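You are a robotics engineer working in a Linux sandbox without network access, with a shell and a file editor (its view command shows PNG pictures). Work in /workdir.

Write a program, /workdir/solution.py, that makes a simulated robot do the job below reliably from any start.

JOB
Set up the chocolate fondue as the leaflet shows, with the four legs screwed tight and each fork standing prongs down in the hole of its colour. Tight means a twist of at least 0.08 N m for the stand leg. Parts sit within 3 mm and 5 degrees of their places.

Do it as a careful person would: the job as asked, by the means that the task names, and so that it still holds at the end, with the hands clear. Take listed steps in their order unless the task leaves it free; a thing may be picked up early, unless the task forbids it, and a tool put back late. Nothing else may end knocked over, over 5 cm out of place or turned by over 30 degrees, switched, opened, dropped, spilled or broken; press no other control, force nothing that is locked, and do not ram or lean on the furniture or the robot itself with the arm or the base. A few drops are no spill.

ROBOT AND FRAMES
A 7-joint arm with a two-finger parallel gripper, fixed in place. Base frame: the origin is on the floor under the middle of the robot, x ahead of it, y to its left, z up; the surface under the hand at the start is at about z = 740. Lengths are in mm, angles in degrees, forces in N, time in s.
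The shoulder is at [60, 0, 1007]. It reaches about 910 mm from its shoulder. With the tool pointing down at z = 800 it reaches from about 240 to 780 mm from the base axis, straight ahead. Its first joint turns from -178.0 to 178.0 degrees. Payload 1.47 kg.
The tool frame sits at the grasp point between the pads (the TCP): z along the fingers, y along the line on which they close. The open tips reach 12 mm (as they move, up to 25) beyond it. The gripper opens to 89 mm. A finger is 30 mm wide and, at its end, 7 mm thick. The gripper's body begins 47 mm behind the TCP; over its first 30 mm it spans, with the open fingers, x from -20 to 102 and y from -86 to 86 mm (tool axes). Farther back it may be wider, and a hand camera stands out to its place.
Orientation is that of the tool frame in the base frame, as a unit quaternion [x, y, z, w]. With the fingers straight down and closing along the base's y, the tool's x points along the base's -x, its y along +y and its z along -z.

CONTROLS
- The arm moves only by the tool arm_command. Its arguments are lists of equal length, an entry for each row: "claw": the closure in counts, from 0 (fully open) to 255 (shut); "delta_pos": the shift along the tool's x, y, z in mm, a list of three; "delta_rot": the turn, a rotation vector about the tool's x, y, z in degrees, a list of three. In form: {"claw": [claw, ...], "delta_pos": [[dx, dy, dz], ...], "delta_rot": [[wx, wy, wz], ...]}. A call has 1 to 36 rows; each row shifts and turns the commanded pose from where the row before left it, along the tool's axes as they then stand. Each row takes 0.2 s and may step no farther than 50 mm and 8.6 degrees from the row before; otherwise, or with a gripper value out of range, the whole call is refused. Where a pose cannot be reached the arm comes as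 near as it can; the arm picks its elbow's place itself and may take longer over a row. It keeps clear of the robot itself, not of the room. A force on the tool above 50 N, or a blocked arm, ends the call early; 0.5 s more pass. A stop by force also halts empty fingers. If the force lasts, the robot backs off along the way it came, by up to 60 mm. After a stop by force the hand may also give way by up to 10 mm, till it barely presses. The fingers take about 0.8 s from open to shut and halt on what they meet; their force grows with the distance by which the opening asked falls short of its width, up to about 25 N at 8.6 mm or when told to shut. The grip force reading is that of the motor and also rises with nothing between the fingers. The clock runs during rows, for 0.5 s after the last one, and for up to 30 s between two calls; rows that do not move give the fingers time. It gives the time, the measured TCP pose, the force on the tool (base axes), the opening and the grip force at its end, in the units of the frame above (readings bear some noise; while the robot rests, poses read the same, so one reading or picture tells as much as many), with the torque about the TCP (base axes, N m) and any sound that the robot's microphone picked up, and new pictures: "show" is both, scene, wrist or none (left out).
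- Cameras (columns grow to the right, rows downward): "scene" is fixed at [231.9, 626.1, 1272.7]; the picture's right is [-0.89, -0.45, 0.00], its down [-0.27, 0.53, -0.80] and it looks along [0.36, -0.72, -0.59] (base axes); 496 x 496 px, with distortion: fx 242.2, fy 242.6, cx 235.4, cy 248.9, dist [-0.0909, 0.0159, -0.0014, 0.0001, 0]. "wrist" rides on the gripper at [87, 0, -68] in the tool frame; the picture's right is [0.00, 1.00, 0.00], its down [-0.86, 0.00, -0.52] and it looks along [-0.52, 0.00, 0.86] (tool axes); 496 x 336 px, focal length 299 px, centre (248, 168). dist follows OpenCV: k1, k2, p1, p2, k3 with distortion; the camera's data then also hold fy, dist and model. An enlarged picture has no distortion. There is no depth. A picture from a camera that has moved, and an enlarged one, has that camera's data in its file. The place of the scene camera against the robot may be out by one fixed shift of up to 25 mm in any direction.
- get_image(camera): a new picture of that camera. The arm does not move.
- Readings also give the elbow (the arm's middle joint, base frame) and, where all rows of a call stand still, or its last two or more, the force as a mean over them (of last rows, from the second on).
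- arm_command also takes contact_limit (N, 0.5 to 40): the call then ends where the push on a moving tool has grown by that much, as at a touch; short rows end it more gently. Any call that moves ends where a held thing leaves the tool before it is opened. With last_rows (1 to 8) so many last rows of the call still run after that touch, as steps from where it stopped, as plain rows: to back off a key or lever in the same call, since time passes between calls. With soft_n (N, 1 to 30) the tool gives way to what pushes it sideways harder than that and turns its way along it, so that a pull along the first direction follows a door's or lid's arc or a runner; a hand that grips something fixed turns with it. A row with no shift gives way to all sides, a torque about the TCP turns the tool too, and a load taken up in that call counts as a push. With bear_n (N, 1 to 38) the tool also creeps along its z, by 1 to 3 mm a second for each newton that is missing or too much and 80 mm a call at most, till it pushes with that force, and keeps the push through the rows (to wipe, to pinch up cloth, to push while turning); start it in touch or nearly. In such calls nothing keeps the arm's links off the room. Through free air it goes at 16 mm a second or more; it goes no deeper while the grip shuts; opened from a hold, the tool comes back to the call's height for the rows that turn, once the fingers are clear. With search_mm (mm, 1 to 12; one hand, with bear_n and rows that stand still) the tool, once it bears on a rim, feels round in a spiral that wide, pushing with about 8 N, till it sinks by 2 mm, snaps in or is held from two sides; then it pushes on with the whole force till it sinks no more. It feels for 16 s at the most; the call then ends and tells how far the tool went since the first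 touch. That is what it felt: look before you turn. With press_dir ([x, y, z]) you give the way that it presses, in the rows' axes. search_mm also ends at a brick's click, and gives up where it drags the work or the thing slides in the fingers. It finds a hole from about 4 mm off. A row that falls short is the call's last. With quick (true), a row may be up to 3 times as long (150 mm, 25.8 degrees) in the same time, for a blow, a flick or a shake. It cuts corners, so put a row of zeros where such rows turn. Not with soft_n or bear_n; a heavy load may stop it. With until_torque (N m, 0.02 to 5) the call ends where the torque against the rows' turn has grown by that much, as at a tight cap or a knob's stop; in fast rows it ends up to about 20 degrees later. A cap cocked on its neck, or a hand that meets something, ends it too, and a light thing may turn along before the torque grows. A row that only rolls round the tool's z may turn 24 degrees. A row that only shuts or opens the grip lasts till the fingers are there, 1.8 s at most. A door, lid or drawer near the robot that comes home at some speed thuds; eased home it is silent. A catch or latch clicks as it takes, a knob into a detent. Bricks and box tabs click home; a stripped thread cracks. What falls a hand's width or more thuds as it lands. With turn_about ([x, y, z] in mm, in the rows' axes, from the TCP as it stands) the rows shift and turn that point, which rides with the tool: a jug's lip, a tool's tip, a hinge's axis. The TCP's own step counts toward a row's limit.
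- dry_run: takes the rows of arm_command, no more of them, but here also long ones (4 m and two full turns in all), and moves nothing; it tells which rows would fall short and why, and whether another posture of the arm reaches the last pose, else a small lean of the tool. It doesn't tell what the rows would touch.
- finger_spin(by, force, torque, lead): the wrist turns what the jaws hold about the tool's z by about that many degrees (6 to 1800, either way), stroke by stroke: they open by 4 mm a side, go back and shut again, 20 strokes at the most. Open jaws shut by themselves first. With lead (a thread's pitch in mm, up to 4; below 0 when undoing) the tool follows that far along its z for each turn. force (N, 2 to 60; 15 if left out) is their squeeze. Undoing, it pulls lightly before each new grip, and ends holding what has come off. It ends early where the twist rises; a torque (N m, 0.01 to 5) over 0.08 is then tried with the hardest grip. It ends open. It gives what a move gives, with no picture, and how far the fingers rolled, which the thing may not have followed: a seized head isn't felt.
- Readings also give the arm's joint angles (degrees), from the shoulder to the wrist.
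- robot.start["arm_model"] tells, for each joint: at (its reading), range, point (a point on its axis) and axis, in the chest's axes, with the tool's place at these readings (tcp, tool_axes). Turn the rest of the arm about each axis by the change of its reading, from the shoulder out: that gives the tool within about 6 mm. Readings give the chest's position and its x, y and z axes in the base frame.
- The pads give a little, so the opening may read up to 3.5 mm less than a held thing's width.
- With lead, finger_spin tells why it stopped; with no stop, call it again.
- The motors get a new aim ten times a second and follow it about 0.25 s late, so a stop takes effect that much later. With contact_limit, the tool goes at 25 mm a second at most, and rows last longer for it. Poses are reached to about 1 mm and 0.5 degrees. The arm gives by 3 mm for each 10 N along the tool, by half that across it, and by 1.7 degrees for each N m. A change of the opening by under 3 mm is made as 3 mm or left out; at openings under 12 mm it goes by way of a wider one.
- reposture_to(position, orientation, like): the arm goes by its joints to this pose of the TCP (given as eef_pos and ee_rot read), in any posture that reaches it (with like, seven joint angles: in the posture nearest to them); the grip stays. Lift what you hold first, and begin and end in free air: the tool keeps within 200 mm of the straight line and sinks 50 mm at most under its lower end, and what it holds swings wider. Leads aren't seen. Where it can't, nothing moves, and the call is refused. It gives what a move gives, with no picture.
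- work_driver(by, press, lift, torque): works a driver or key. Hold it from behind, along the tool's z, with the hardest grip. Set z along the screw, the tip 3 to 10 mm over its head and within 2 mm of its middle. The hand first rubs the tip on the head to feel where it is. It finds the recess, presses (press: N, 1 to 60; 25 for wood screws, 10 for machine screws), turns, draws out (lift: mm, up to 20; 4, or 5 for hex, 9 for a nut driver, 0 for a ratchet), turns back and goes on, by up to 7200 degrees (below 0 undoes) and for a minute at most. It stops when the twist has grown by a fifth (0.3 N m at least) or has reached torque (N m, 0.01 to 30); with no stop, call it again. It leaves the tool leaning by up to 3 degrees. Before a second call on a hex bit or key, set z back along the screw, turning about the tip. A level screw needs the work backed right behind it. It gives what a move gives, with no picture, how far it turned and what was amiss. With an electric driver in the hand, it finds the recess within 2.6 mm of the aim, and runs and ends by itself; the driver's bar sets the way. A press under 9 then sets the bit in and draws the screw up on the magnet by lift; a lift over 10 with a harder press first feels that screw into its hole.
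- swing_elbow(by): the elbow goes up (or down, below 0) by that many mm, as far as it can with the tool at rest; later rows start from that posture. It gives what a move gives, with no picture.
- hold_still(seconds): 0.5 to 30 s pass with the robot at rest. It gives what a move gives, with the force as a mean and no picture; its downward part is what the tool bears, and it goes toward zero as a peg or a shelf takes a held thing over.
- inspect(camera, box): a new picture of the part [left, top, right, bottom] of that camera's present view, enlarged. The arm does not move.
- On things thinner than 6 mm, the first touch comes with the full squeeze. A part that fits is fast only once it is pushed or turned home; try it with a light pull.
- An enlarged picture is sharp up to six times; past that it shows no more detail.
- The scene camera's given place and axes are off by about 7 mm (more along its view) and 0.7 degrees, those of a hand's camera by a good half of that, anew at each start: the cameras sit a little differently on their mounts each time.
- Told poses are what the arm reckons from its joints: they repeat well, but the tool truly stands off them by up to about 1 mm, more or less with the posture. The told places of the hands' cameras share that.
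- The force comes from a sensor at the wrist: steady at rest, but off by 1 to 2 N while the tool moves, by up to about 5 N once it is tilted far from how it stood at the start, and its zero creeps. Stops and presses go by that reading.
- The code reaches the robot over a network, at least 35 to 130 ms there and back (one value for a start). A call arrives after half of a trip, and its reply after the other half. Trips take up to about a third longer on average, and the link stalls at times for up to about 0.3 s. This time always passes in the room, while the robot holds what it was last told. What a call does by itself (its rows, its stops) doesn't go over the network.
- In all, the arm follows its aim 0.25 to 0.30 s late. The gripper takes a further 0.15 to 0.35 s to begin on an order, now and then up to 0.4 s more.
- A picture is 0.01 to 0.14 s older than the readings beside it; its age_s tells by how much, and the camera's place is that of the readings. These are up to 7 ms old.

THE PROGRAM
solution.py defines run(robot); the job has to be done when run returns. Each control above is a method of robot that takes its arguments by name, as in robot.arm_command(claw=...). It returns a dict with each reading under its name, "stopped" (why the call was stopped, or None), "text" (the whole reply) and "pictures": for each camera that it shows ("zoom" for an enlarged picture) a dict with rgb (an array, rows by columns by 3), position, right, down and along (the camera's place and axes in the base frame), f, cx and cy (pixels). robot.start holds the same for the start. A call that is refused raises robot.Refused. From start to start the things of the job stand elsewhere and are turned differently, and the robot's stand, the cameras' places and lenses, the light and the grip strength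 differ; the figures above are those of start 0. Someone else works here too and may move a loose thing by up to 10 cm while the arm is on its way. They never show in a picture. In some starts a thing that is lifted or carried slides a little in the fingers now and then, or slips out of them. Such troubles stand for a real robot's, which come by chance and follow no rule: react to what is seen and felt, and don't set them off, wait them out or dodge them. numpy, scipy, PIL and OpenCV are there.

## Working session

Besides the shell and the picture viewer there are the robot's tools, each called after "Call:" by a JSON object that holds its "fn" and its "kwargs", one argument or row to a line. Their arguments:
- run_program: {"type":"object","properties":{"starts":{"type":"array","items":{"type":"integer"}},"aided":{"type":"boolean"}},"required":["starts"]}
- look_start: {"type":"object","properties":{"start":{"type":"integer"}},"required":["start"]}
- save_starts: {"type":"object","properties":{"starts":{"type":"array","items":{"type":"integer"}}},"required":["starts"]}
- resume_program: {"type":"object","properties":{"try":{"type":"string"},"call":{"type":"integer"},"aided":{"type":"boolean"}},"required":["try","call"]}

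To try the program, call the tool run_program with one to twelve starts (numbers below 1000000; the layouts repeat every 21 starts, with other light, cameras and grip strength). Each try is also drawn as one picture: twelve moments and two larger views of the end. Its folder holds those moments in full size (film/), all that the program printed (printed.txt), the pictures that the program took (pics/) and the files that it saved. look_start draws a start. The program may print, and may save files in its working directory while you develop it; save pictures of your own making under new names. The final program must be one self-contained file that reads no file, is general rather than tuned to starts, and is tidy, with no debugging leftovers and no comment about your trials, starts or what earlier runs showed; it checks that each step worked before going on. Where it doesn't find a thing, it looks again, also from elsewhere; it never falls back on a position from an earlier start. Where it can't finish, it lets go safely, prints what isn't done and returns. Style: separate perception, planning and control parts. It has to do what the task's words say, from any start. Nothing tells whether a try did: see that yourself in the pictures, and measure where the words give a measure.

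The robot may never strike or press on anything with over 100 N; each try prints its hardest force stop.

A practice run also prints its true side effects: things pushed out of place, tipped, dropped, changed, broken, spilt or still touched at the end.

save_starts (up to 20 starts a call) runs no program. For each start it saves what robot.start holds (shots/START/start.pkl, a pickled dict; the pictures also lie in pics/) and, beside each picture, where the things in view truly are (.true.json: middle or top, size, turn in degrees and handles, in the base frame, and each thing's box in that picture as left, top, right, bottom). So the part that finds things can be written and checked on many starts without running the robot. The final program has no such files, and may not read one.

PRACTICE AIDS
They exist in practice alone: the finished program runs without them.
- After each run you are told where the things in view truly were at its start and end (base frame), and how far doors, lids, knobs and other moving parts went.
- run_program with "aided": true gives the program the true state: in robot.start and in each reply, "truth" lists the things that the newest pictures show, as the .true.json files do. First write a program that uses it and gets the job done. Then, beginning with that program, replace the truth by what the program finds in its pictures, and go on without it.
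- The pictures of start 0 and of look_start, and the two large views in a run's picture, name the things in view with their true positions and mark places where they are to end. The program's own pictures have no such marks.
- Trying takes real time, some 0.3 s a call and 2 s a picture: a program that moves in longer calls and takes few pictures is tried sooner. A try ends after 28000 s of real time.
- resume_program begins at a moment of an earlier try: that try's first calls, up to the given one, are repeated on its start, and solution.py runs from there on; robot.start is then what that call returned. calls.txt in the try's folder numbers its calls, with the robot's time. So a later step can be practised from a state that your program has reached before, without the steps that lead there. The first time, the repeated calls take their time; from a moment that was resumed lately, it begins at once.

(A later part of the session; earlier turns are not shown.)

```bash
cd /workdir && cat src/30_kin.py src/35_plan.py src/37_grasp.py
```

```text
# ======================================================================================
# Planning: the arm's kinematics
# ======================================================================================

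SHOULDER = np.array([60.0, 0.0, 1007.0])
UPPER_ARM, FOREARM, HAND = np.array([[52.5, 0, 293.0], [-77.5, 0, 342.5], [-76.0, 0, 246.8]])
JOINT_LIMITS = np.array([[-175, 175], [-116, 118], [-175, 175], [29, 181], [-175, 175], [-95, 178], [-175, 175]])
STRAIGHT_ELBOW = np.degrees(np.arctan2(*UPPER_ARM[::2]) - np.arctan2(*FOREARM[::2]))
FULL_STRETCH = np.linalg.norm(UPPER_ARM) + np.linalg.norm(FOREARM)
FLANGE = np.diag([-1.0, -1.0, 1.0])


def about(axis, angle):
    """Rotation matrices about y (axis 1) or z (axis 2)."""
    c, s = np.cos(np.radians(angle)), np.sin(np.radians(angle))
    i, j = (axis + 1) % 3, (axis + 2) % 3
    matrix = np.zeros(np.shape(angle) + (3, 3))
    matrix[..., axis, axis], matrix[..., i, i], matrix[..., j, j], matrix[..., j, i], matrix[..., i, j] = 1, c, c, s, -s
    return matrix


def chain(joints):
    """The tool's pose, and a point on each joint's axis and its direction."""
    frames, rotation = [], np.eye(3)
    for i, angle in enumerate(joints):
        rotation = rotation @ about(2 - i % 2, angle)
        frames.append(rotation)
    elbow = SHOULDER + frames[2] @ UPPER_ARM
    wrist = elbow + frames[3] @ FOREARM
    tcp = wrist + frames[5] @ HAND
    points = np.array([SHOULDER, SHOULDER, SHOULDER, elbow, wrist, wrist, tcp])
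    return pose(frames[6] @ FLANGE, tcp), points, np.array([f[:, 2 - i % 2] for i, f in enumerate(frames)])


def postures(tool):
    """The joint angles that put the tool at this pose, for each angle of the last joint."""
    q7 = np.arange(-174, 175, 3.0)
    r6 = tool[:3, :3] @ FLANGE @ about(2, -q7)
    reach = tool[:3, 3] - r6 @ HAND - SHOULDER
    upper, fore = np.linalg.norm(UPPER_ARM), np.linalg.norm(FOREARM)
    cosine = (dot(reach, reach) - upper ** 2 - fore ** 2) / (2 * upper * fore)
    ok = np.abs(cosine) < 1
    q7, r6, reach = q7[ok], r6[ok], unit(reach[ok])
    q4 = STRAIGHT_ELBOW + np.degrees(np.arccos(cosine[ok]))
    reach3 = unit(UPPER_ARM + about(1, q4) @ FOREARM)
    normal3 = np.cross(Y, reach3)
    along = dot(r6[:, :, 1], reach)
    across = r6[:, :, 1] - along[:, None] * reach
    slope = np.tan(np.radians(q4) - np.arctan2(reach3[:, 0], reach3[:, 2]))
    share = -along / (np.linalg.norm(across, axis=1) * slope + 1e-9)
    rest = np.sqrt(np.maximum(1 - share ** 2, 0))
    found = []
    for side in (1, -1):
        normal = share[:, None] * unit(across) + side * rest[:, None] * np.cross(reach, unit(across))
        r3 = (np.stack([reach, normal, np.cross(reach, normal)], -1)
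              @ np.stack([reach3, normal3, np.cross(reach3, normal3)], -2))
        wrist = np.swapaxes(r3 @ about(1, q4), 1, 2) @ r6
        q5, q6 = np.arctan2(-wrist[:, 0, 1], wrist[:, 1, 1]), np.arctan2(-wrist[:, 2, 0], wrist[:, 2, 2])
        for s in (1, -1):
            q1, q3 = np.arctan2(s * r3[:, 1, 2], s * r3[:, 0, 2]), np.arctan2(s * r3[:, 2, 1], -s * r3[:, 2, 0])
            q2 = s * np.arccos(np.clip(r3[:, 2, 2], -1, 1))
            found.append(np.column_stack([*np.degrees([q1, q2, q3]), q4, *np.degrees([q5, q6]), q7])[np.abs(share) <= 1])
    found = np.vstack(found)
    return found[slack(found).min(-1) > 0]


def slack(joints):
    """How far each joint is from the nearer end of its range."""
    return np.minimum(joints - JOINT_LIMITS[:, 0], JOINT_LIMITS[:, 1] - joints)


def strain(joints):
    """How awkward a posture is: the elbow out of the upright plane, or joints near their ends."""
    ends = np.maximum(0, np.array([30, 20, 30, 14, 30, 35, 30]) - slack(joints)).sum(-1)
    return 0.5 * np.abs(joints[..., 2]) + 0.25 * np.abs(joints[..., 4]) + 0.05 * np.abs(joints[..., 6]) + 2 * ends


def easiest_posture(tool):
    found = postures(tool)
    return found[np.argmin(strain(found))] if len(found) else None


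def track(joints, poses):
    """The joint angles by which the arm follows these poses; None if it can't."""
    path, weights = [], np.array([1, 1, 1, 200, 200, 200.0])
    for target in poses:
        for _ in range(8):
            tool, points, axes = chain(joints)
            miss = weights * np.r_[target[:3, 3] - tool[:3, 3], np.radians(rotation_vector(target @ inverse(tool)))]
            if np.linalg.norm(miss) < 1.0:
                break
            jacobian = weights[:, None] * np.vstack([np.cross(axes, tool[:3, 3] - points).T, axes.T])
            joints = joints + np.degrees(jacobian.T @ np.linalg.solve(jacobian @ jacobian.T + 25 * np.eye(6), miss))
        else:
            return None
        if slack(joints).min() < 0:
            return None
        path.append(joints)
    return path


# ======================================================================================
# Planning: clearance and routes
# ======================================================================================

DOWN = turn(X, 180)     # the tool pointing down, its camera toward +x
CLEARANCE = 12.0        # kept by a travelling hand and its load
LIFT_OFF = 18.0         # how far it goes straight up at least
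LOOSE_TOP = 80.0        # the height of the tallest loose part
ALOFT = 1100.0          # a height at which the arm may change its posture freely
NO_LOAD = np.zeros((0, 2, 3))
ROBOT_BASE = revolve([(80, 0), (80, 350), (0, 350)], shift(*SHOULDER[:2], TABLE), 25)


def hand_boxes(opening):
    """The fingers as they are, and the rest of the hand with some room round it."""
    return np.concatenate([finger_boxes(opening), BODY_BOXES + [[-3], [3]]])


def load_boxes(kind, hold):
    """A held part as a few boxes in the tool frame."""
    points = apply(inverse(hold), kind.surface)
    pieces = np.array_split(points[np.argsort(points[:, np.argmax(np.ptp(points, axis=0))])], 5)
    return np.array([[piece.min(0) - 1, piece.max(0) + 1] for piece in pieces])


def gap(points, tool, boxes, most=20.0):
    """How near boxes that ride with the tool come to these points; most if they are farther off."""
    def beyond(local, low, high):
        return np.maximum(low[:, None] - local, local - high[:, None])

    back, least = inverse(tool), most
    local = back[:3, :3] @ points.T + back[:3, 3:]
    local = local.compress(beyond(local, boxes[:, 0].min(0), boxes[:, 1].max(0)).max(0) < most, 1)
    for low, high in boxes if local.size else ():
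        outside = beyond(local, low, high)
        outside = outside.compress(outside.max(0) < least, 1)
        if outside.size:
            least = min(least, (np.linalg.norm(np.maximum(outside, 0), axis=0) + np.minimum(outside.max(0), 0)).min())
    return least


def lowest(tool, boxes):
    """The height of the boxes' lowest corner above the table."""
    return apply(tool, corners(boxes).reshape(-1, 3))[:, 2].min() - TABLE


def arm_is_clear(points, joints):
    """Whether the forearm and the wrist keep away from the table and from these points."""
    tool, origins, _ = chain(joints)
    spine = [origins[3], origins[4], apply(tool, -HAND[2] * Z), apply(tool, -190 * Z)]
    balls = np.vstack([np.linspace(a, b, count) for a, b, count in zip(spine, spine[1:], (6, 3, 3))]
                      + [apply(tool, [-260 * Z])])
    near = points[points[:, 2] > balls[:, 2].min() - 70]
    return balls[:, 2].min() > TABLE + 70 and not np.any(np.linalg.norm(near[:, None] - balls, axis=-1) < 68)


def backed(tool, length):
    return tool @ shift(z=-length)


def sweeps(start, goal):
    """Ways from start to goal on an arc round the robot, with the tool turning one way or the other."""
    quaternion = Rotation.from_matrix((goal @ inverse(start))[:3, :3]).as_quat()
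    twist = wrap(2 * np.degrees(np.arctan2(quaternion[2], quaternion[3])))
    swing = rotation_vector(turn(Z, -twist) @ goal @ inverse(start))
    a, b = start[:3, 3] - SHOULDER, goal[:3, 3] - SHOULDER
    arc = wrap(heading(b) - heading(a))
    for yaw in sorted((twist - 360, twist, twist + 360), key=lambda angle: abs(angle - arc))[:2]:
        length = np.linalg.norm(b - a) * (1 + abs(arc) / 800)
        count = int(max(length / 30, np.hypot(yaw, np.linalg.norm(swing)) / 7)) + 1
        share = np.linspace(0, 1, count + 1)[1:]
        radius = np.interp(share, [0, 1], [np.hypot(*a[:2]), np.hypot(*b[:2])])
        position = radius[:, None] * direction(heading(a) + share * arc) + np.outer(a[2] + share * (b[2] - a[2]), Z)
        rotation = turn(Z, share * yaw) @ turn(unit(swing), share * np.linalg.norm(swing)) @ start
        yield list(pose(rotation[:, :3, :3], position + SHOULDER))


def find_route(start, joints, goal, points, hand, load=NO_LOAD):
    """The lowest clear way (up, across, down) and the posture at its end; None if there is none.

    A load is carried low. An empty hand passes over whatever may stand loose on the table.
    """
    boxes, solid = np.concatenate([hand, load]), np.vstack([points, ROBOT_BASE])
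    floor = CLEARANCE if len(load) else LOOSE_TOP + CLEARANCE

    def is_free(tool):
        return lowest(tool, boxes) > floor and gap(solid, tool, boxes, CLEARANCE) >= CLEARANCE

    def way_up(tool, height):
        """Straight up, or slanting toward the robot where that is blocked or out of reach."""
        rise = max(height - tool[2, 3], 0)
        off = shift(z=min(rise, LIFT_OFF)) @ tool
        for slope in (0, 0.3, 0.7, 1.2):
            high = shift(*max(rise - LIFT_OFF, 0) * (Z - slope * direction(bearing_of(tool[:3, 3])))) @ off
            way = steps(off, high, 20, 7)
            if (is_free(high) and np.any(postures(high)[:, 3] > STRAIGHT_ELBOW + 14)
                    and all(gap(points, t, boxes if slope else hand, 2) > 0.5 for t in way)):
                return ([off] + way if rise else []) + [high]
        return None

    for height in min(start[2, 3], goal[2, 3]) + np.array([0, 20, 40, 70, 100, 140, 190, 250, 320]):
        up, down = way_up(start, height), way_up(goal, height)
        for across in sweeps(up[-1], down[-1]) if up and down else []:
            if all(map(is_free, across)):
                route = up + across + down[::-1] + [goal]
                path = track(joints, route)
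                if path and all(arm_is_clear(points[::7], q) for q in path[::-3]):
                    return route, path[-1]
    return None


def find_escape(start, joints, points, boxes):
    """A way in small steps to the free air over the table, and the posture there; None if there is none."""
    solid = np.vstack([points, ROBOT_BASE])

    def remaining(tool):
        return max(ALOFT - tool[2, 3], 0) + max(abs(np.hypot(*(tool[:3, 3] - SHOULDER)[:2]) - 470) - 70, 0)

    def room_at(tool):
        return min(lowest(tool, boxes), gap(solid, tool, boxes, 2 * CLEARANCE))

    def moves(tool):
        inward = -direction(bearing_of(tool[:3, 3]))
        for way in (Z, inward, Z + inward, Z - inward, -tool[:3, 2], np.cross(Z, inward), np.cross(inward, Z)):
            yield shift(*20 * unit(way)) @ tool
        if angle_between(tool[:3, 2], -Z) > 7:
            yield tool @ turn(unit(np.cross(Z, -tool[2, :3])), 7)

    queue, seen, order = [(0, 0, [start], joints, room_at(start))], set(), itertools.count(1)
    while queue and len(seen) < 4000:
        _, _, way, joints, room = heapq.heappop(queue)
        if remaining(way[-1]) == 0:
            return way, joints
        for tool in moves(way[-1]):
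            key = (*np.round(tool[:3, 3] / 10), *np.round(tool[:3, 2] * 10))
            more = room_at(tool)
            path = key not in seen and more >= min(room - 0.2, CLEARANCE) and track(joints, [tool])
            if path and arm_is_clear(points[::7], path[0]):
                seen.add(key)
                rank = remaining(tool) + 0.5 * strain(path[0]) + 2 * len(way) - more
                heapq.heappush(queue, (rank, next(order), way + [tool], path[0], more))
    return None


def looking_at(point, range_, bearing, slant, roll=0.0):
    """The tool's pose for a camera that looks at point, toward the bearing and this far off plumb."""
    camera = turn(Z, bearing) @ turn(Y, -slant) @ turn(Z, roll) @ frame(-Z, -Y)
    return pose(position=point) @ camera @ shift(z=-range_) @ inverse(CAMERA_IN_TOOL)


def bearing_of(point):
    return heading(point - SHOULDER)


def overhead(point, range_, points, yaw=None, least_slant=0):
    """An easy pose, well clear of the points, from which the camera looks down at a point.

    The picture's top is toward yaw, or else away from the robot.
    """
    bearing = bearing_of(point)
    options = []
    for slant, farther in itertools.product((0, 8, -8, 16, -16, 24, -24, 32, -32, 42), (0, 50, 100)):
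        tool = looking_at(point, range_ + farther, bearing, slant, 0 if yaw is None else wrap(yaw - bearing))
        joints = easiest_posture(tool)
        if joints is not None and abs(slant) >= least_slant and gap(points, tool, hand_boxes(FULL_OPENING), 25) >= 25:
            options.append((strain(joints) + 2 * abs(slant) + max(0, 25 - joints[5]) + farther, slant, tool))
    if not options:
        raise Trouble("a view is out of reach")
    return min(options, key=lambda option: option[:2])[2]


# ======================================================================================
# Planning: grasps and transfers
# ======================================================================================

APPROACH = 70.0         # how far from a part the hand stops to look at it
ANY_SPIN = np.arange(0, 360, 15.0)
LEANS = (0, 8, -8, 16, -16, 25, -25, 35, -35)


@dataclass(eq=False)
class Grasp:
    hold: np.ndarray        # the tool's pose in the part's frame
    width: float            # of the part between the pads
    opening: float          # with which the fingers come
    cost: float
    skew: np.ndarray = field(default_factory=pose)      # how the closing fingers turn the part

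    def entry(self, at):
        return at @ self.skew @ self.hold


def grasps_from_above(width, room, tip_height, bite, radius=0.0, leans=LEANS, cost=0.0):
    """Grasps on an upright part, across its middle or, with a radius, on its wall.

    The pads cover `bite` of it, and their lowest corner stays at tip_height.
    """
    for yaw, lean, flip in itertools.product(ANY_SPIN, leans, (0, 180) if radius else (0,)):
        sine, cosine = abs(np.sin(np.radians(lean))), np.cos(np.radians(lean))
        centre = turn(Z, yaw) @ shift(0, radius, tip_height + bite) @ turn(Z, flip) @ turn(Y, lean) @ DOWN
        beyond = (bite - 15 * sine) / cosine
        if beyond > 3:
            yield Grasp(backed(centre, tip_depth(width) - beyond), width, width + room, cost + 1.5 * abs(lean))


def grasps_on_rod(part, width, ways, best_height, cost=0.0):
    """Grasps on a rod that lies, where it is this wide.

    Each way gives the height on the rod, how the tool leans along it, how it is rolled about it
    and how skew it comes to it.
    """
    axis = np.outer(span(40, 0.5), Z)
    wider = part.kind.surface[np.abs(part.kind.surface[:, 1]) > width / 2 + 0.5]

    def on_pads(tips, points):
        local = apply(inverse(tips), points)
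        return points[(np.abs(local[:, 0]) < 15) & (local[:, 2] < 0)]

    for (height, lean, roll, skew), flip in itertools.product(ways, (0, 180)):
        below = min(apply(part.at, height * Z)[2] - part.floor - 1.6, 11)
        opening = width + 12 + 0.6 * abs(skew)
        turned = pose(about(2, roll) @ about(1, 90 + lean) @ about(2, flip))
        corner = 15 * abs(turned[0, 0]) + (opening / 2 + 7) * abs(turned[0, 1])
        tips = turned @ shift(z=(below - corner) / turned[0, 2])
        cover = tips[0, 3] / np.cos(np.radians(roll)) + 15 * abs(np.sin(np.radians(lean)))
        if cover > 2.5:
            tips = shift(z=height - on_pads(tips, axis)[:, 2].mean()) @ tips
            if not len(on_pads(tips, wider)):
                more = abs(roll) + 3 * abs(skew) + 10 * max(6 - cover, 0) + 0.5 * abs(height - best_height)
                yield Grasp(backed(tips, tip_depth(width)), width, opening, cost + more,
                            shift(z=height) @ turn(X, skew) @ shift(z=-height))


def odd_grasps(part):
    """Many more grasps on a leg or a fork that lies where the usual ones can't be made."""
    width, heights = (16, (20, 66)) if part.kind is LEG else (12, (112, 158))
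    ways = np.random.default_rng(0).uniform([heights[0], -60, -18, -45], [heights[1], 60, 18, 45], (12000, 4))
    return [] if upright(part.at) else [*grasps_on_rod(part, width, ways, np.mean(heights))]


def grasps_for(part):
    kind, ways = part.kind, itertools.product
    if kind is FORK:
        return [*grasps_on_rod(part, 12, ways([125], span(48, 6), span(30, 7.5), [0]), 125)]
    if kind is LEG and not upright(part.at):
        return [*grasps_on_rod(part, 16, ways([55, 63, 34], span(50, 10), span(12, 6), [0]), 55),
                *grasps_on_rod(part, 16, ways([50, 62, 38], span(50, 10), span(8, 8), (-35, -20, 20, 35)), 50),
                *grasps_on_rod(part, 22.4, ways([5], span(56, 8), span(8, 8), [0]), 5, cost=90)]
    if kind is LEG:
        return [*grasps_from_above(16, 14, 47, 22, leans=(0, 15, -15, 30, -30, 45, -45))]
    if kind is HOLDER:
        return [*grasps_from_above(47, 14, 8, 7.6)]
    if kind is TEA_LIGHT:
        return [*grasps_from_above(38.4, 14, 11.5, 6.5)]
    if kind is RING:
        return [*grasps_from_above(27, 14, 3, 10.5, 54.5)]
    if kind is POT:
        return [*grasps_from_above(8, 16, 34, 28, 49.5)]
    if kind is LID:
        return [*grasps_from_above(26, 16, 25, 16)]
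    return [*grasps_from_above(55.4, 14, 15, 17), *grasps_from_above(8, 14, 15, 17, 23.7, cost=15)]


def spun(at, spins=ANY_SPIN):
    """The poses that a part has when it is turned about its own axis."""
    return list(at @ turn(Z, np.asarray(spins, float)))


def free_spots(scene, part, count=3):
    """Roomy places on the table within easy reach, for putting a part down."""
    points = scene.obstacles(without=part)[::5, :2]
    radius, bearing = grid(np.arange(340, 640, 20.0), bearing_of(scene.board[:3, 3]) + span(66, 3))
    spots = radius[:, None] * direction(bearing) + SHOULDER * [1, 1, 0]
    room = cKDTree(points).query(spots[:, :2])[0]
    cost = 0.25 * np.abs(radius - 480) + 0.05 * np.linalg.norm(spots[:, :2] - part.middle[:2], axis=1) - np.minimum(room, 100)
    chosen = []
    for spot in spots[np.argsort(cost)]:
        on_mat = apply(inverse(scene.board), spot)[1] > MAT_END + 60
        if on_mat and scene.is_open(spot, 45) and all(np.linalg.norm(spot - other) > 70 for other in chosen):
            chosen.append(spot)
            if len(chosen) == count:
                break
    return chosen


def resting_places(scene, part, rest, headings=(0,)):
    """Poses in which the part rests on the table in this way, turned by these angles from the robot's bearing."""
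    points = cKDTree(scene.obstacles(without=part))
    centred = shift(*-apply(rest, part.kind.middle)[:2]) @ rest
    places = [shift(*spot) @ turn(Z, bearing_of(spot) + angle) @ centred
              for spot in free_spots(scene, part, 5) for angle in headings]
    rooms = [points.query(apply(at, part.kind.surface[::7]), distance_upper_bound=40)[0].min() for at in places]
    ends = [apply(at, np.outer(part.kind.box[:, 2], Z)) for at in places]
    return [at for at, room, both in zip(places, rooms, ends) if room > 15 and all(scene.is_open(e, 25) for e in both)]


@dataclass
class Transfer:
    grasp: Grasp
    posture: np.ndarray     # of the arm as it comes to the part
    target: np.ndarray      # the part's pose at the end
    cost: float


class Planner:
    """Chooses how to take one part and how to put it down."""

    def __init__(self, scene, part):
        self.part, self.points = part, scene.obstacles(without=part)
        self.tree, self.stances, self.failed = cKDTree(self.points), {}, scene.failed_grasps

    def stance(self, tool, opening, rise):
        """The cost and posture of a tool that comes down by rise and leaves along its axis."""
        key = (*np.round(tool[:3].ravel(), 2), opening, rise)
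        if key not in self.stances:
            self.stances[key] = self.rate(tool, opening, rise)
        return self.stances[key]

    def rate(self, tool, opening, rise):
        boxes = hand_boxes(opening)
        found = postures(tool) if lowest(tool, boxes) > 0.8 else []
        if not len(found):
            return np.inf, None
        near = self.points[self.tree.query_ball_point(backed(tool, 90)[:3, 3], 220)]
        ways = ([backed(tool, length) for length in np.linspace(0, APPROACH, 4)]
                + [shift(z=height) @ tool for height in np.arange(rise, 0, -25)])
        room = 10.0
        for way in ways:
            room = gap(near, way, boxes, room)
            if room < 1.2 or lowest(way, boxes) < 0.8:
                return np.inf, None
        for joints in found[np.argsort(strain(found))][:60:6]:
            if arm_is_clear(self.points[::7], joints):
                wrist = chain(joints)[1][4] - SHOULDER
                stretch = max(np.linalg.norm(wrist + way[:3, 3] - tool[:3, 3]) for way in ways) - FULL_STRETCH
                return (strain(joints) + 0.6 * (10 - room) ** 2 + 2 * max(25 - lowest(tool, BODY_BOXES), 0)
                        + 2 * max(stretch + 20, 0)), joints
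        return np.inf, None

    def picks(self, grasps):
        """(cost, grasp, posture) for the grasps that can be made, the best first."""
        own, found, best = self.part.points, [], np.inf
        for grasp in sorted(grasps, key=lambda g: g.cost):
            if grasp.cost > best + 60:
                break
            tool = grasp.entry(self.part.at)
            cost, joints = self.stance(tool, grasp.opening, 0)
            if joints is not None and gap(own, tool, hand_boxes(grasp.opening), 3) > 2:
                cost += sum(40 for other in self.failed if is_near(tool, other, 15, 20))
                found.append((cost + grasp.cost, grasp, joints))
                best = min(best, found[-1][0])
        return sorted(found, key=lambda pick: pick[0])

    def placings(self, grasp, start, targets, rise):
        """(cost, target) for the targets at which a part that is held so can be put down."""
        for target in targets:
            tips = lowest(target @ grasp.hold, finger_boxes(grasp.width))
            target = shift(z=np.clip(1 - tips, 0, 8 * (not upright(target)))) @ target
            tool = target @ grasp.hold
            arc = turn(Z, bearing_of(tool[:3, 3]) - bearing_of(start[:3, 3]))
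            cost = self.stance(tool, grasp.width + RELEASE, rise)[0]
            if cost < np.inf:
                cost += 0.15 * np.linalg.norm(rotation_vector(inverse(arc @ start) @ tool))
                yield cost + 60 * (self.part.kind is LEG and not upright(target)), target

    def carry(self, grasp, start, joints, target, rise):
        """The route that brings the held part to `rise` above the target, and the worst strain from there on.

        None if there is no route, or if the arm can't go on down and away from its end.
        """
        tool = target @ grasp.hold
        route = find_route(start, joints, shift(z=rise) @ tool, self.points, hand_boxes(grasp.width),
                           load_boxes(self.part.kind, grasp.hold))
        path = route and track(route[1], steps(shift(z=rise + 0.1) @ tool, tool, 20, 7)
                               + steps(tool, backed(tool, APPROACH), 20, 7))
        if path and all(arm_is_clear(self.points[::7], q) for q in path):
            return route[0], strain(np.array(path)).max()
        return None

    def transfer(self, grasps, targets, rise, limit=np.inf):
        """The best way to move the part to one of the targets; None if there is none within the limit of cost."""
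        options, bound, best = [], limit, None
        for cost, grasp, joints in self.picks(grasps):
            if cost > bound or len(options) > 600:
                break
            for more, target in self.placings(grasp, grasp.entry(self.part.at), targets, rise):
                options.append(Transfer(grasp, joints, target, cost + more))
                bound = min(bound, cost + more + 40)
        for plan in sorted(options, key=lambda option: option.cost)[:40]:
            if plan.cost >= (best.cost if best else limit):
                break
            start = plan.grasp.entry(self.part.at)
            reached = track(plan.posture, steps(start, backed(start, APPROACH), 20, 7))
            carried = reached and self.carry(plan.grasp, start, plan.posture, plan.target, rise)
            if carried:
                plan = replace(plan, posture=reached[-1], cost=plan.cost + 0.5 * max(carried[1] - 60, 0))
                best = plan if best is None or plan.cost < best.cost else best
        return best


def low_views(scene, part):
    """Poses of the tool from which the camera sees under a part's rim, from different sides, the easiest first."""
    planner, options = Planner(scene, part), []
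    for offset, slant, roll in itertools.product(span(120, 20), (62, 55), (180, 0)):
        tool = looking_at(part.middle, 270, bearing_of(part.middle) + offset, slant, roll)
        cost = planner.stance(tool, FULL_OPENING, 0)[0]
        sight = np.linspace(part.middle, apply(tool, CAMERA_IN_TOOL[:3, 3]), 12)[3:]
        if cost < np.inf and lowest(tool, hand_boxes(FULL_OPENING)) > 40:
            options.append((cost + 62 - slant + max(35 - planner.tree.query(sight)[0].min(), 0), offset, tool))
    chosen = []
    for _, offset, tool in sorted(options, key=lambda option: option[0]):
        if all(abs(offset - other) > 30 for other, _ in chosen):
            chosen.append((offset, tool))
    return [tool for _, tool in chosen]
```

```bash
cd /workdir && cat src/38_seats.py src/40_arm.py src/45_eyes.py
```

```text
# ======================================================================================
# Planning: where the parts go
# ======================================================================================


@dataclass
class Seat:
    """The place of one part, in the board's frame."""

    name: str
    kind: Kind
    at: np.ndarray
    depth: float            # how far above the seat the part may first touch something
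    drop: float = 0.0       # how far above the seat it is let go
    spins: tuple = tuple(ANY_SPIN)
    on: Kind = None         # a part on which it is to be centred
    hole: int = None
    play: float = 2.5       # how much higher than that it may bear
    probes: tuple = ((0, 0), (0, 0))    # tries: shifted across the pads, and turned

    @property
    def rise(self):
        """How far above the place of letting go the part is brought."""
        return self.depth - self.drop + 14

    def place(self, scene):
        at = scene.board @ self.at
        bases = [part for part in scene.parts if part.kind is self.on and part.placed]
        return shift(*(bases[0].at - at)[:2, 3]) @ at if bases else at

    def targets(self, scene):
        return spun(shift(z=self.drop) @ self.place(scene), self.spins)


def side(y):
    return "left" if y > 0 else "right"


def corner(x, y):
    return ("back " if x > 0 else "front ") + side(y)


RING_HEIGHT = BOARD_TOP + LEG_SHOULDER
POT_HEIGHT = RING_HEIGHT - 1
SEATS = (
    [Seat(f"{corner(x, y)} leg", LEG, shift(x, y, BOARD_TOP), STUD_TOP - BOARD_TOP, THREAD_LENGTH, play=1.8) for x, y in STUDS]
    + [Seat("tea light holder", HOLDER, shift(z=16), 6.0),
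       Seat("tea light", TEA_LIGHT, shift(z=22.7), 9.0, on=HOLDER),
       Seat("ring", RING, shift(z=RING_HEIGHT), 9.5, spins=(0, 90, 180, 270),
            probes=tuple((0, yaw) for yaw in (0, 1.5, -1.5, 3, -3))),
       Seat("pot", POT, shift(z=POT_HEIGHT), 15.0, spins=(180,)),
       Seat("lid", LID, shift(z=POT_HEIGHT + 54.5), 22.0, on=POT)]
    + [Seat(f"{corner(x, y)} dish", DISH, shift(x, y, 16), 6.0) for x, y in DISH_SEATS]
    + [Seat(f"{('inner', 'middle', 'outer')[i % 3]} {side(HOLES[i][1])} fork", FORK, shift(*HOLES[i], 24), 60.0, hole=i,
            play=5.0, probes=((0, 0), (-4, 0), (4, 0)))
       for i in (0, 3, 4, 5, 1, 2)])
TABLE_RISE = 15.0


def sits(kind, at, place):
    """Whether a part at this pose is in its place. A fork may lean in its hole."""
    height, lean = (9, 7) if kind is FORK else (3, 3)
    turned = kind is POT and abs(wrap(heading(at[:3, 0]) - heading(place[:3, 0]))) > 3.5
    return (distance(at, place) < 2.6 and abs(at[2, 3] - place[2, 3]) < height and not turned
            and angle_between(at[:3, 2], Z) < lean)


def at_rest(kind, at):
    """The pose in which a part comes to rest when it is let go on the table at this one."""
    if upright(at):
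        return shift(*at[:2, 3]) @ turn(Z, heading(at[:3, 0])) @ STANDING
    return shift(*at[:2, 3]) @ turn(Z, heading(at[:3, 2])) @ kind.rests[kind is FORK].pose


def standing_places(scene, part):
    return [at for place in resting_places(scene, part, STANDING)[:3] for at in spun(place, ANY_SPIN[::2])]


def lying_places(scene, part):
    rest = part.kind.rests[part.kind is FORK].pose
    return [at for place in resting_places(scene, part, rest, (180, 130, 230))[:6] for at in spun(place, (0, 15, -15))]


def easy_places(scene, part):
    """Poses on the table from which the part is easy to take."""
    stands, lies = part.kind is not FORK, part.kind in (LEG, FORK)
    return (standing_places(scene, part) if stands else []) + (lying_places(scene, part) if lies else [])


def plan_aside(scene, part):
    """A transfer that puts the part down within easy reach; None if there is none."""
    planner, grasps, places = Planner(scene, part), grasps_for(part), easy_places(scene, part)
    return (planner.transfer(grasps, places, TABLE_RISE, limit=240)
            or planner.transfer(grasps + odd_grasps(part), places, TABLE_RISE))


def plan_move(scene, part, seat):
    """The next transfer that brings the part nearer to its seat, if there is one, and whether it ends there.

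    A leg that lies is first stood up, to be taken along its axis. A part that can be taken only
    awkwardly, or not so that it goes into its seat, is first put down within easy reach.
    """
    planner, grasps = Planner(scene, part), grasps_for(part)
    ends = part.kind is not LEG or upright(part.at)
    if ends:
        onward = ([grasp for grasp in grasps if part.kind is not LEG or grasp.cost == 0], seat.targets(scene), seat.rise)
    else:
        onward = (grasps, standing_places(scene, part), TABLE_RISE)
    plan = planner.transfer(*onward, limit=130 + 100 * part.moves)
    aside = None if plan else plan_aside(scene, part)
    return (aside, False) if aside else (plan or planner.transfer(*onward), ends)


def nearest_blocker(scene, part):
    """The loose part that is most likely to be in the way of this one; None if all are well clear of it."""
    others = [other for other in scene.parts if not (other is part or other.placed or other.kind is FORK)]
    gaps = [cKDTree(other.points).query(part.points[::5])[0].min() - 0.5 * other.kind.box[1, 2] + 40 * other.moves
            for other in others]
    return others[np.argmin(gaps)] if others and min(gaps) < 90 else None


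# ======================================================================================
# Control: the arm and the gripper
# ======================================================================================


def claw_for(opening):
    return int(round(255 * (1 - min(opening / FULL_OPENING, 1))))


class Arm:
    """The robot, moved by poses of its tool."""

    def __init__(self, robot):
        self.robot, self.claw = robot, 0
        self.note(robot.start)

    def note(self, reply):
        self.tool = pose(Rotation.from_quat(reply["ee_rot"]).as_matrix(), reply["eef_pos"])
        self.joints, self.force = np.array(reply["joint angles"]), np.array(reply["wrist_force"])
        self.opening, self.stopped, self.steady = reply["gripper_width"], reply.get("stopped"), False
        return reply

    def rows(self, poses, **options):
        """Sends the tool through these poses, one to a row; False if it was stopped on the way."""
        for first in range(0, len(poses), 36):
            part = poses[first:first + 36]
            part = steps(self.tool, part[0], 45, 8) + part[1:] if len(part) < 30 else part
            moves = [inverse(a) @ b for a, b in zip([self.tool] + part, part)]
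            self.note(self.robot.arm_command(
                claw=[self.claw] * len(part), delta_pos=[m[:3, 3].tolist() for m in moves],
                delta_rot=[rotation_vector(m).tolist() for m in moves], **options))
            if self.stopped:
                return False
        return True

    def follow(self, poses):
        if not self.rows(poses):
            raise Trouble(f"the arm was stopped: {self.stopped}")

    def line(self, goal):
        self.follow(steps(self.tool, goal, 12, 6))

    def align(self, goal):
        """Goes to a pose nearby, and takes out what the arm falls short by."""
        for _ in range(4):
            if is_near(self.tool, goal, 0.45, 0.3):
                return
            self.follow(steps(self.tool, goal, 12, 6) + [goal])
        if np.linalg.norm(self.tool[:3, 3] - goal[:3, 3]) > 3:
            raise Trouble("the arm does not reach its aim")

    def feel(self, goal, pace, force):
        """Goes toward a pose by `pace` mm a row till it meets this force; whether it did."""
        return not self.rows(steps(self.tool, goal, pace, 2), contact_limit=force)

    def grip(self, opening):
        """Drives the fingers to this opening; 0 grips as hard as they can."""
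        if claw_for(opening) != self.claw:
            self.claw = claw_for(opening)
            self.rows([self.tool])

    def rest(self):
        if not self.steady:
            self.note(self.robot.hold_still(seconds=0.5))
            self.steady = True

    def settle_in(self, force, width):
        """Bears straight down with this force, and feels round this far for a way in."""
        self.rows([self.tool] * 3, bear_n=force, search_mm=width, press_dir=(-self.tool[2, :3]).tolist())

    def spin(self, angle, torque):
        """Screws what is between the fingers down or, below 0, up; returns how far they rolled."""
        reply = self.note(self.robot.finger_spin(by=angle, lead=float(np.sign(angle)) * THREAD_PITCH, torque=torque))
        self.claw = claw_for(self.opening)
        return abs(reply["fingers rolled"])

    def reposture(self, target, like):
        try:
            self.note(self.robot.reposture_to(position=target[:3, 3].tolist(), like=like.tolist(),
                                              orientation=Rotation.from_matrix(target[:3, :3]).as_quat().tolist()))
        except self.robot.Refused:
            return False
        if self.stopped:
            raise Trouble(f"the arm was stopped: {self.stopped}")
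        return True


class Pilot:
    """Takes the empty hand from place to place without touching anything."""

    HOME = shift(430, 0, ALOFT) @ DOWN

    def __init__(self, arm):
        self.arm = arm

    def go(self, goal, points, posture=None):
        """Goes to the goal, to end in about this posture or else in an easy one."""
        arm, hand = self.arm, hand_boxes(self.arm.opening)
        wanted = easiest_posture(goal) if posture is None else posture
        if wanted is None:
            raise Trouble("a pose is out of reach")
        route = find_route(arm.tool, arm.joints, goal, points, hand)
        if route is None or (strain(route[1]) > strain(wanted) + 25 if posture is None
                             else np.abs(route[1] - wanted).max() > 20):
            back = find_escape(goal, wanted, points, hand)
            if back:
                self.rise(points)
                self.take_posture(back[0][-1], back[1])
                route = find_route(arm.tool, arm.joints, goal, points, hand)
                if route is None or np.abs(route[1] - wanted).max() > 20:
                    route = back[0][::-1], wanted
        if route is None or track(arm.joints, route[0]) is None:
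            raise Trouble("there is no clear way")
        arm.follow(route[0])

    def rise(self, points, load=NO_LOAD):
        """Goes up into free air."""
        arm = self.arm
        way = find_escape(arm.tool, arm.joints, points, np.concatenate([hand_boxes(arm.opening), load]))
        arm.follow(way[0] if way else steps(arm.tool, shift(z=max(ALOFT - arm.tool[2, 3], 0)) @ arm.tool, 15, 6))

    def take_posture(self, tool, joints):
        if not self.arm.reposture(tool, joints):
            self.arm.reposture(self.HOME, easiest_posture(self.HOME))
            if not self.arm.reposture(tool, joints):
                raise Trouble("the arm can't change its posture")


# ======================================================================================
# Control: looking
# ======================================================================================


class Eyes:
    """Points the hand camera at things, and keeps the scene up to date with what it sees."""

    HIGH = 400.0        # the range of views from which the hand clears everything on the table

    def __init__(self, robot, arm, pilot):
        self.robot, self.arm, self.pilot = robot, arm, pilot
        self.mount, self.scene = None, None
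        self.lens = self.take(robot.start["pictures"]["wrist"])

    def take(self, picture):
        return View(picture, self.mount, self.arm.tool, self.arm.opening)

    def view(self):
        self.arm.rest()
        return self.take(self.robot.get_image(camera="wrist")["pictures"]["wrist"])

    def zoom(self, points, margin=12.0):
        """An enlarged view of these points and this many mm round them."""
        self.arm.rest()
        points = apply(self.lens.tool @ inverse(self.arm.tool), points)
        size, uv = np.array(self.lens.rgb.shape[1::-1]), self.lens.project(points)
        margin = margin * self.lens.f / max(np.median(self.lens.depth(points)), 50)
        low, high = np.clip([uv.min(0) - margin, uv.max(0) + margin], 0, size)
        half = size / 2 * max(((high - low) / size).max(), 1 / 6)
        centre = np.clip((low + high) / 2, half, size - half)
        box = np.r_[centre - half, centre + half].round().astype(int).tolist()
        return self.take(self.robot.inspect(camera="wrist", box=box)["pictures"]["zoom"])

    def obstacles(self):
        return self.scene.obstacles() if self.scene else np.zeros((0, 3))

    def go(self, tool):
        self.pilot.go(tool, self.obstacles())

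    def go_above(self, point, range_, yaw=None, least_slant=0):
        self.go(overhead(point, range_, self.obstacles(), yaw, least_slant))
        self.arm.grip(FULL_OPENING)

    def view_from_above(self, point, yaw=None):
        self.go_above(point, self.HIGH, yaw)
        return self.view()

    def seek_board(self):
        for radius, bearing in itertools.product((570, 430), (0, 30, -30, 60, -60, 90, -90)):
            board = find_board(self.view_from_above(radius * direction(bearing) + [SHOULDER[0], 0, TABLE]))
            if board is not None:
                return board
        raise Trouble("the board was not found")

    def sweep(self, board, shift_by=(0, 0)):
        """Views that cover the table round the board."""
        spots = [(40, y) for y in (-370, -125, 125, 370)] + [(-190, y) for y in (370, 125, -125, -370)]
        return [self.view_from_above(apply(board, [x + shift_by[0], y + shift_by[1], 0])) for x, y in spots]

    def start(self):
        """Finds the board, calibrates the camera on it and surveys the table."""
        board, wide, enlarged = self.seek_board(), [], []
        for yaw in (0, 80, -80):
            wide.append(self.view_from_above(board[:3, 3], heading(board[:3, 0]) + yaw))
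            for holes in (HOLES[:3], HOLES[3:]) if yaw else ():
                enlarged.append(self.zoom(apply(board, np.c_[holes, [BLOCK_TOP] * 3]), 22))
        views = self.sweep(board)
        self.mount, board = calibrate(wide + views[1:3], BOARD_OUTLINE, np.eye(4), board, 12)
        for view in views + [self.lens]:
            view.mount(self.mount)
        self.scene = scene = Scene(board)
        for fixture in FIXTURES:
            scene.add_boxes(find_fixture(views, fixture, board), fixture.boxes)
        for yaw in (90, 0, -90):
            self.go(board @ shift(z=160) @ turn(Z, yaw) @ DOWN)
            enlarged.append(self.zoom(apply(board, np.c_[STUDS, [STUD_TOP] * 4]), 10))
        for _ in range(3):
            self.mount, scene.board = calibrate(wide + views + enlarged, BOARD_SIGNS, self.mount, scene.board, 6)
            for view in wide + views + enlarged + [self.lens]:
                view.mount(self.mount)
            if score(wide, BOARD_SIGNS, scene.board) > 0.48:
                break
        scene.hole_colours = hole_colours(enlarged[:4], scene.board)
        self.take_stock(views)

    def take_stock(self, views, floors=(TABLE,)):
        """Adds the parts that these views show resting at these heights, and that are not known yet."""
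        scene = self.scene
        for kind in filter(scene.lacks, KINDS):
            for view, part in itertools.product(views, scene.parts):
                view.cover(part.points)
            for sureness, part in find_parts(views, kind, scene, floors)[:scene.lacks(kind) + 4]:
                if (scene.lacks(kind) and scene.has_room_for(part)
                        and (sureness > kind.sure or self.confirm(part, 0.2) and scene.has_room_for(part))):
                    scene.add(part)

    def close_up(self, kind, at, margin):
        return self.zoom(apply(at, kind.surface[::9]), margin)

    def measure(self, part, limit, least=-1.0):
        """The pose of a part that rests within limit of where it is thought to be.

        None if its outline is not there, or if it has less than this likeness.
        """
        kind = part.kind
        view = self.close_up(kind, part.at, limit + (8 if upright(part.at) else 16))
        for other in self.scene.parts:
            if other is not part and not upright(part.at):
                view.cover(other.points)
        at, match = measured(view, kind, part.at, limit)
        return at if match > 0.3 and likeness([view], kind, at) > least else None

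    def locate(self, part, limit, least=-1.0):
        """Corrects the part's pose by what is seen from here; False if it is not there."""
        at = self.measure(part, limit, least)
        if at is not None:
            part.at = at
        return at is not None

    def confirm(self, part, least=-1.0):
        """Whether a closer look shows the part; its pose is corrected by it."""
        self.go_above(part.middle, self.HIGH - 40, least_slant=16 * (part.kind is LEG and upright(part.at)))
        return self.locate(part, 6, least)

    def review(self, part):
        """Makes sure that the loose parts between this one and the board are still where they were."""
        scene = self.scene
        view = self.view_from_above(0.8 * part.middle + 0.2 * scene.board[:3, 3])
        doubtful = [other for other in scene.parts if not other.placed and showing([view], other.kind.outline, other.at, 0.9)
                    and likeness([view], other.kind, settle([view], other.kind, other.at, 3)) < other.kind.sure
                    and self.measure(other, 5) is None]
        gone = [other for other in doubtful if not self.confirm(other)]
        for other in gone:
            scene.parts.remove(other)
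        for other in gone:
            self.search(other.kind, other.middle)
        if part in gone:
            raise Trouble(f"the {part.kind.name} was moved")

    def search(self, kind, near=None):
        """Looks for a part of this kind that is not accounted for: round this point, then all over the table."""
        scene, lacking, floors = self.scene, self.scene.lacks(kind), (TABLE, TABLE + BOARD_TOP)
        if lacking and near is not None:
            near = np.r_[near[:2], TABLE]
            self.take_stock([self.view_from_above(near, yaw) for yaw in (None, bearing_of(near) + 90)], floors)
        for offset in ((0, 0), (100, 70), (-50, -70)):
            if scene.lacks(kind) == lacking > 0:
                self.take_stock(self.sweep(scene.board, offset), floors)

    def find_sockets(self, ring):
        """Looks under the ring's rim to see how it is turned."""
        matches, lead = [], 0
        for tool in low_views(self.scene, ring):
            if len(matches) < 2 or lead < 0.6:
                with suppress(Trouble):
                    self.go(tool)
                    matches.append(socket_matches(self.close_up(RING, ring.at, 6), ring.at))
                    angle, lead = best_turn(sum(matches))
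        if lead < 0.2:
            raise Trouble("the ring's sockets don't show")
        ring.at, ring.keyed = ring.at @ turn(Z, angle), True

    def follow_board(self, held=None):
        """Corrects the board's pose by a view from here, and the pot's if the lid is held; False if it is not there."""
        scene, view = self.scene, self.view()
        placed = [part for part in scene.parts if part.placed]
        for part in placed + [held] * bool(held):
            view.hide(part.points[::3])
        board = track_board(view, scene.board)
        if board is None:
            return False
        scene.move_board(board)
        for pot in (part for part in placed if part.kind is POT and held and held.kind is LID):
            view.mount(self.mount)
            view.hide(held.points[::3])
            pot.at = under_lid(view, pot.at)
        return True

    def check_board(self):
        """Looks at the board from above, and finds it anew if it was moved."""
        self.go_above(self.scene.board[:3, 3], self.HIGH - 30)
        if not self.follow_board():
            board = self.seek_board()
            self.scene.move_board(fit([self.view()], BOARD_OUTLINE, board, [3, 3, 0, 0, 0, 1], reaches=(4, 3, 2)))
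            self.go_above(self.scene.board[:3, 3], self.HIGH - 30)
            self.follow_board()

    def check_seat(self, part, place):
        """Whether a part that was just let go sits at this place on the board, seen from here and from above."""
        scene, kind = self.scene, part.kind
        local = inverse(scene.board) @ place
        views = [self.close_up(kind, place, 15)]
        self.check_board()
        place = scene.board @ local
        views.append(self.close_up(kind, place, 15))
        at, sureness = on_seat(views, kind, place)
        if sureness < 0.25:
            raise Missing(part)
        part.at = at
        return sits(kind, at, place)
```

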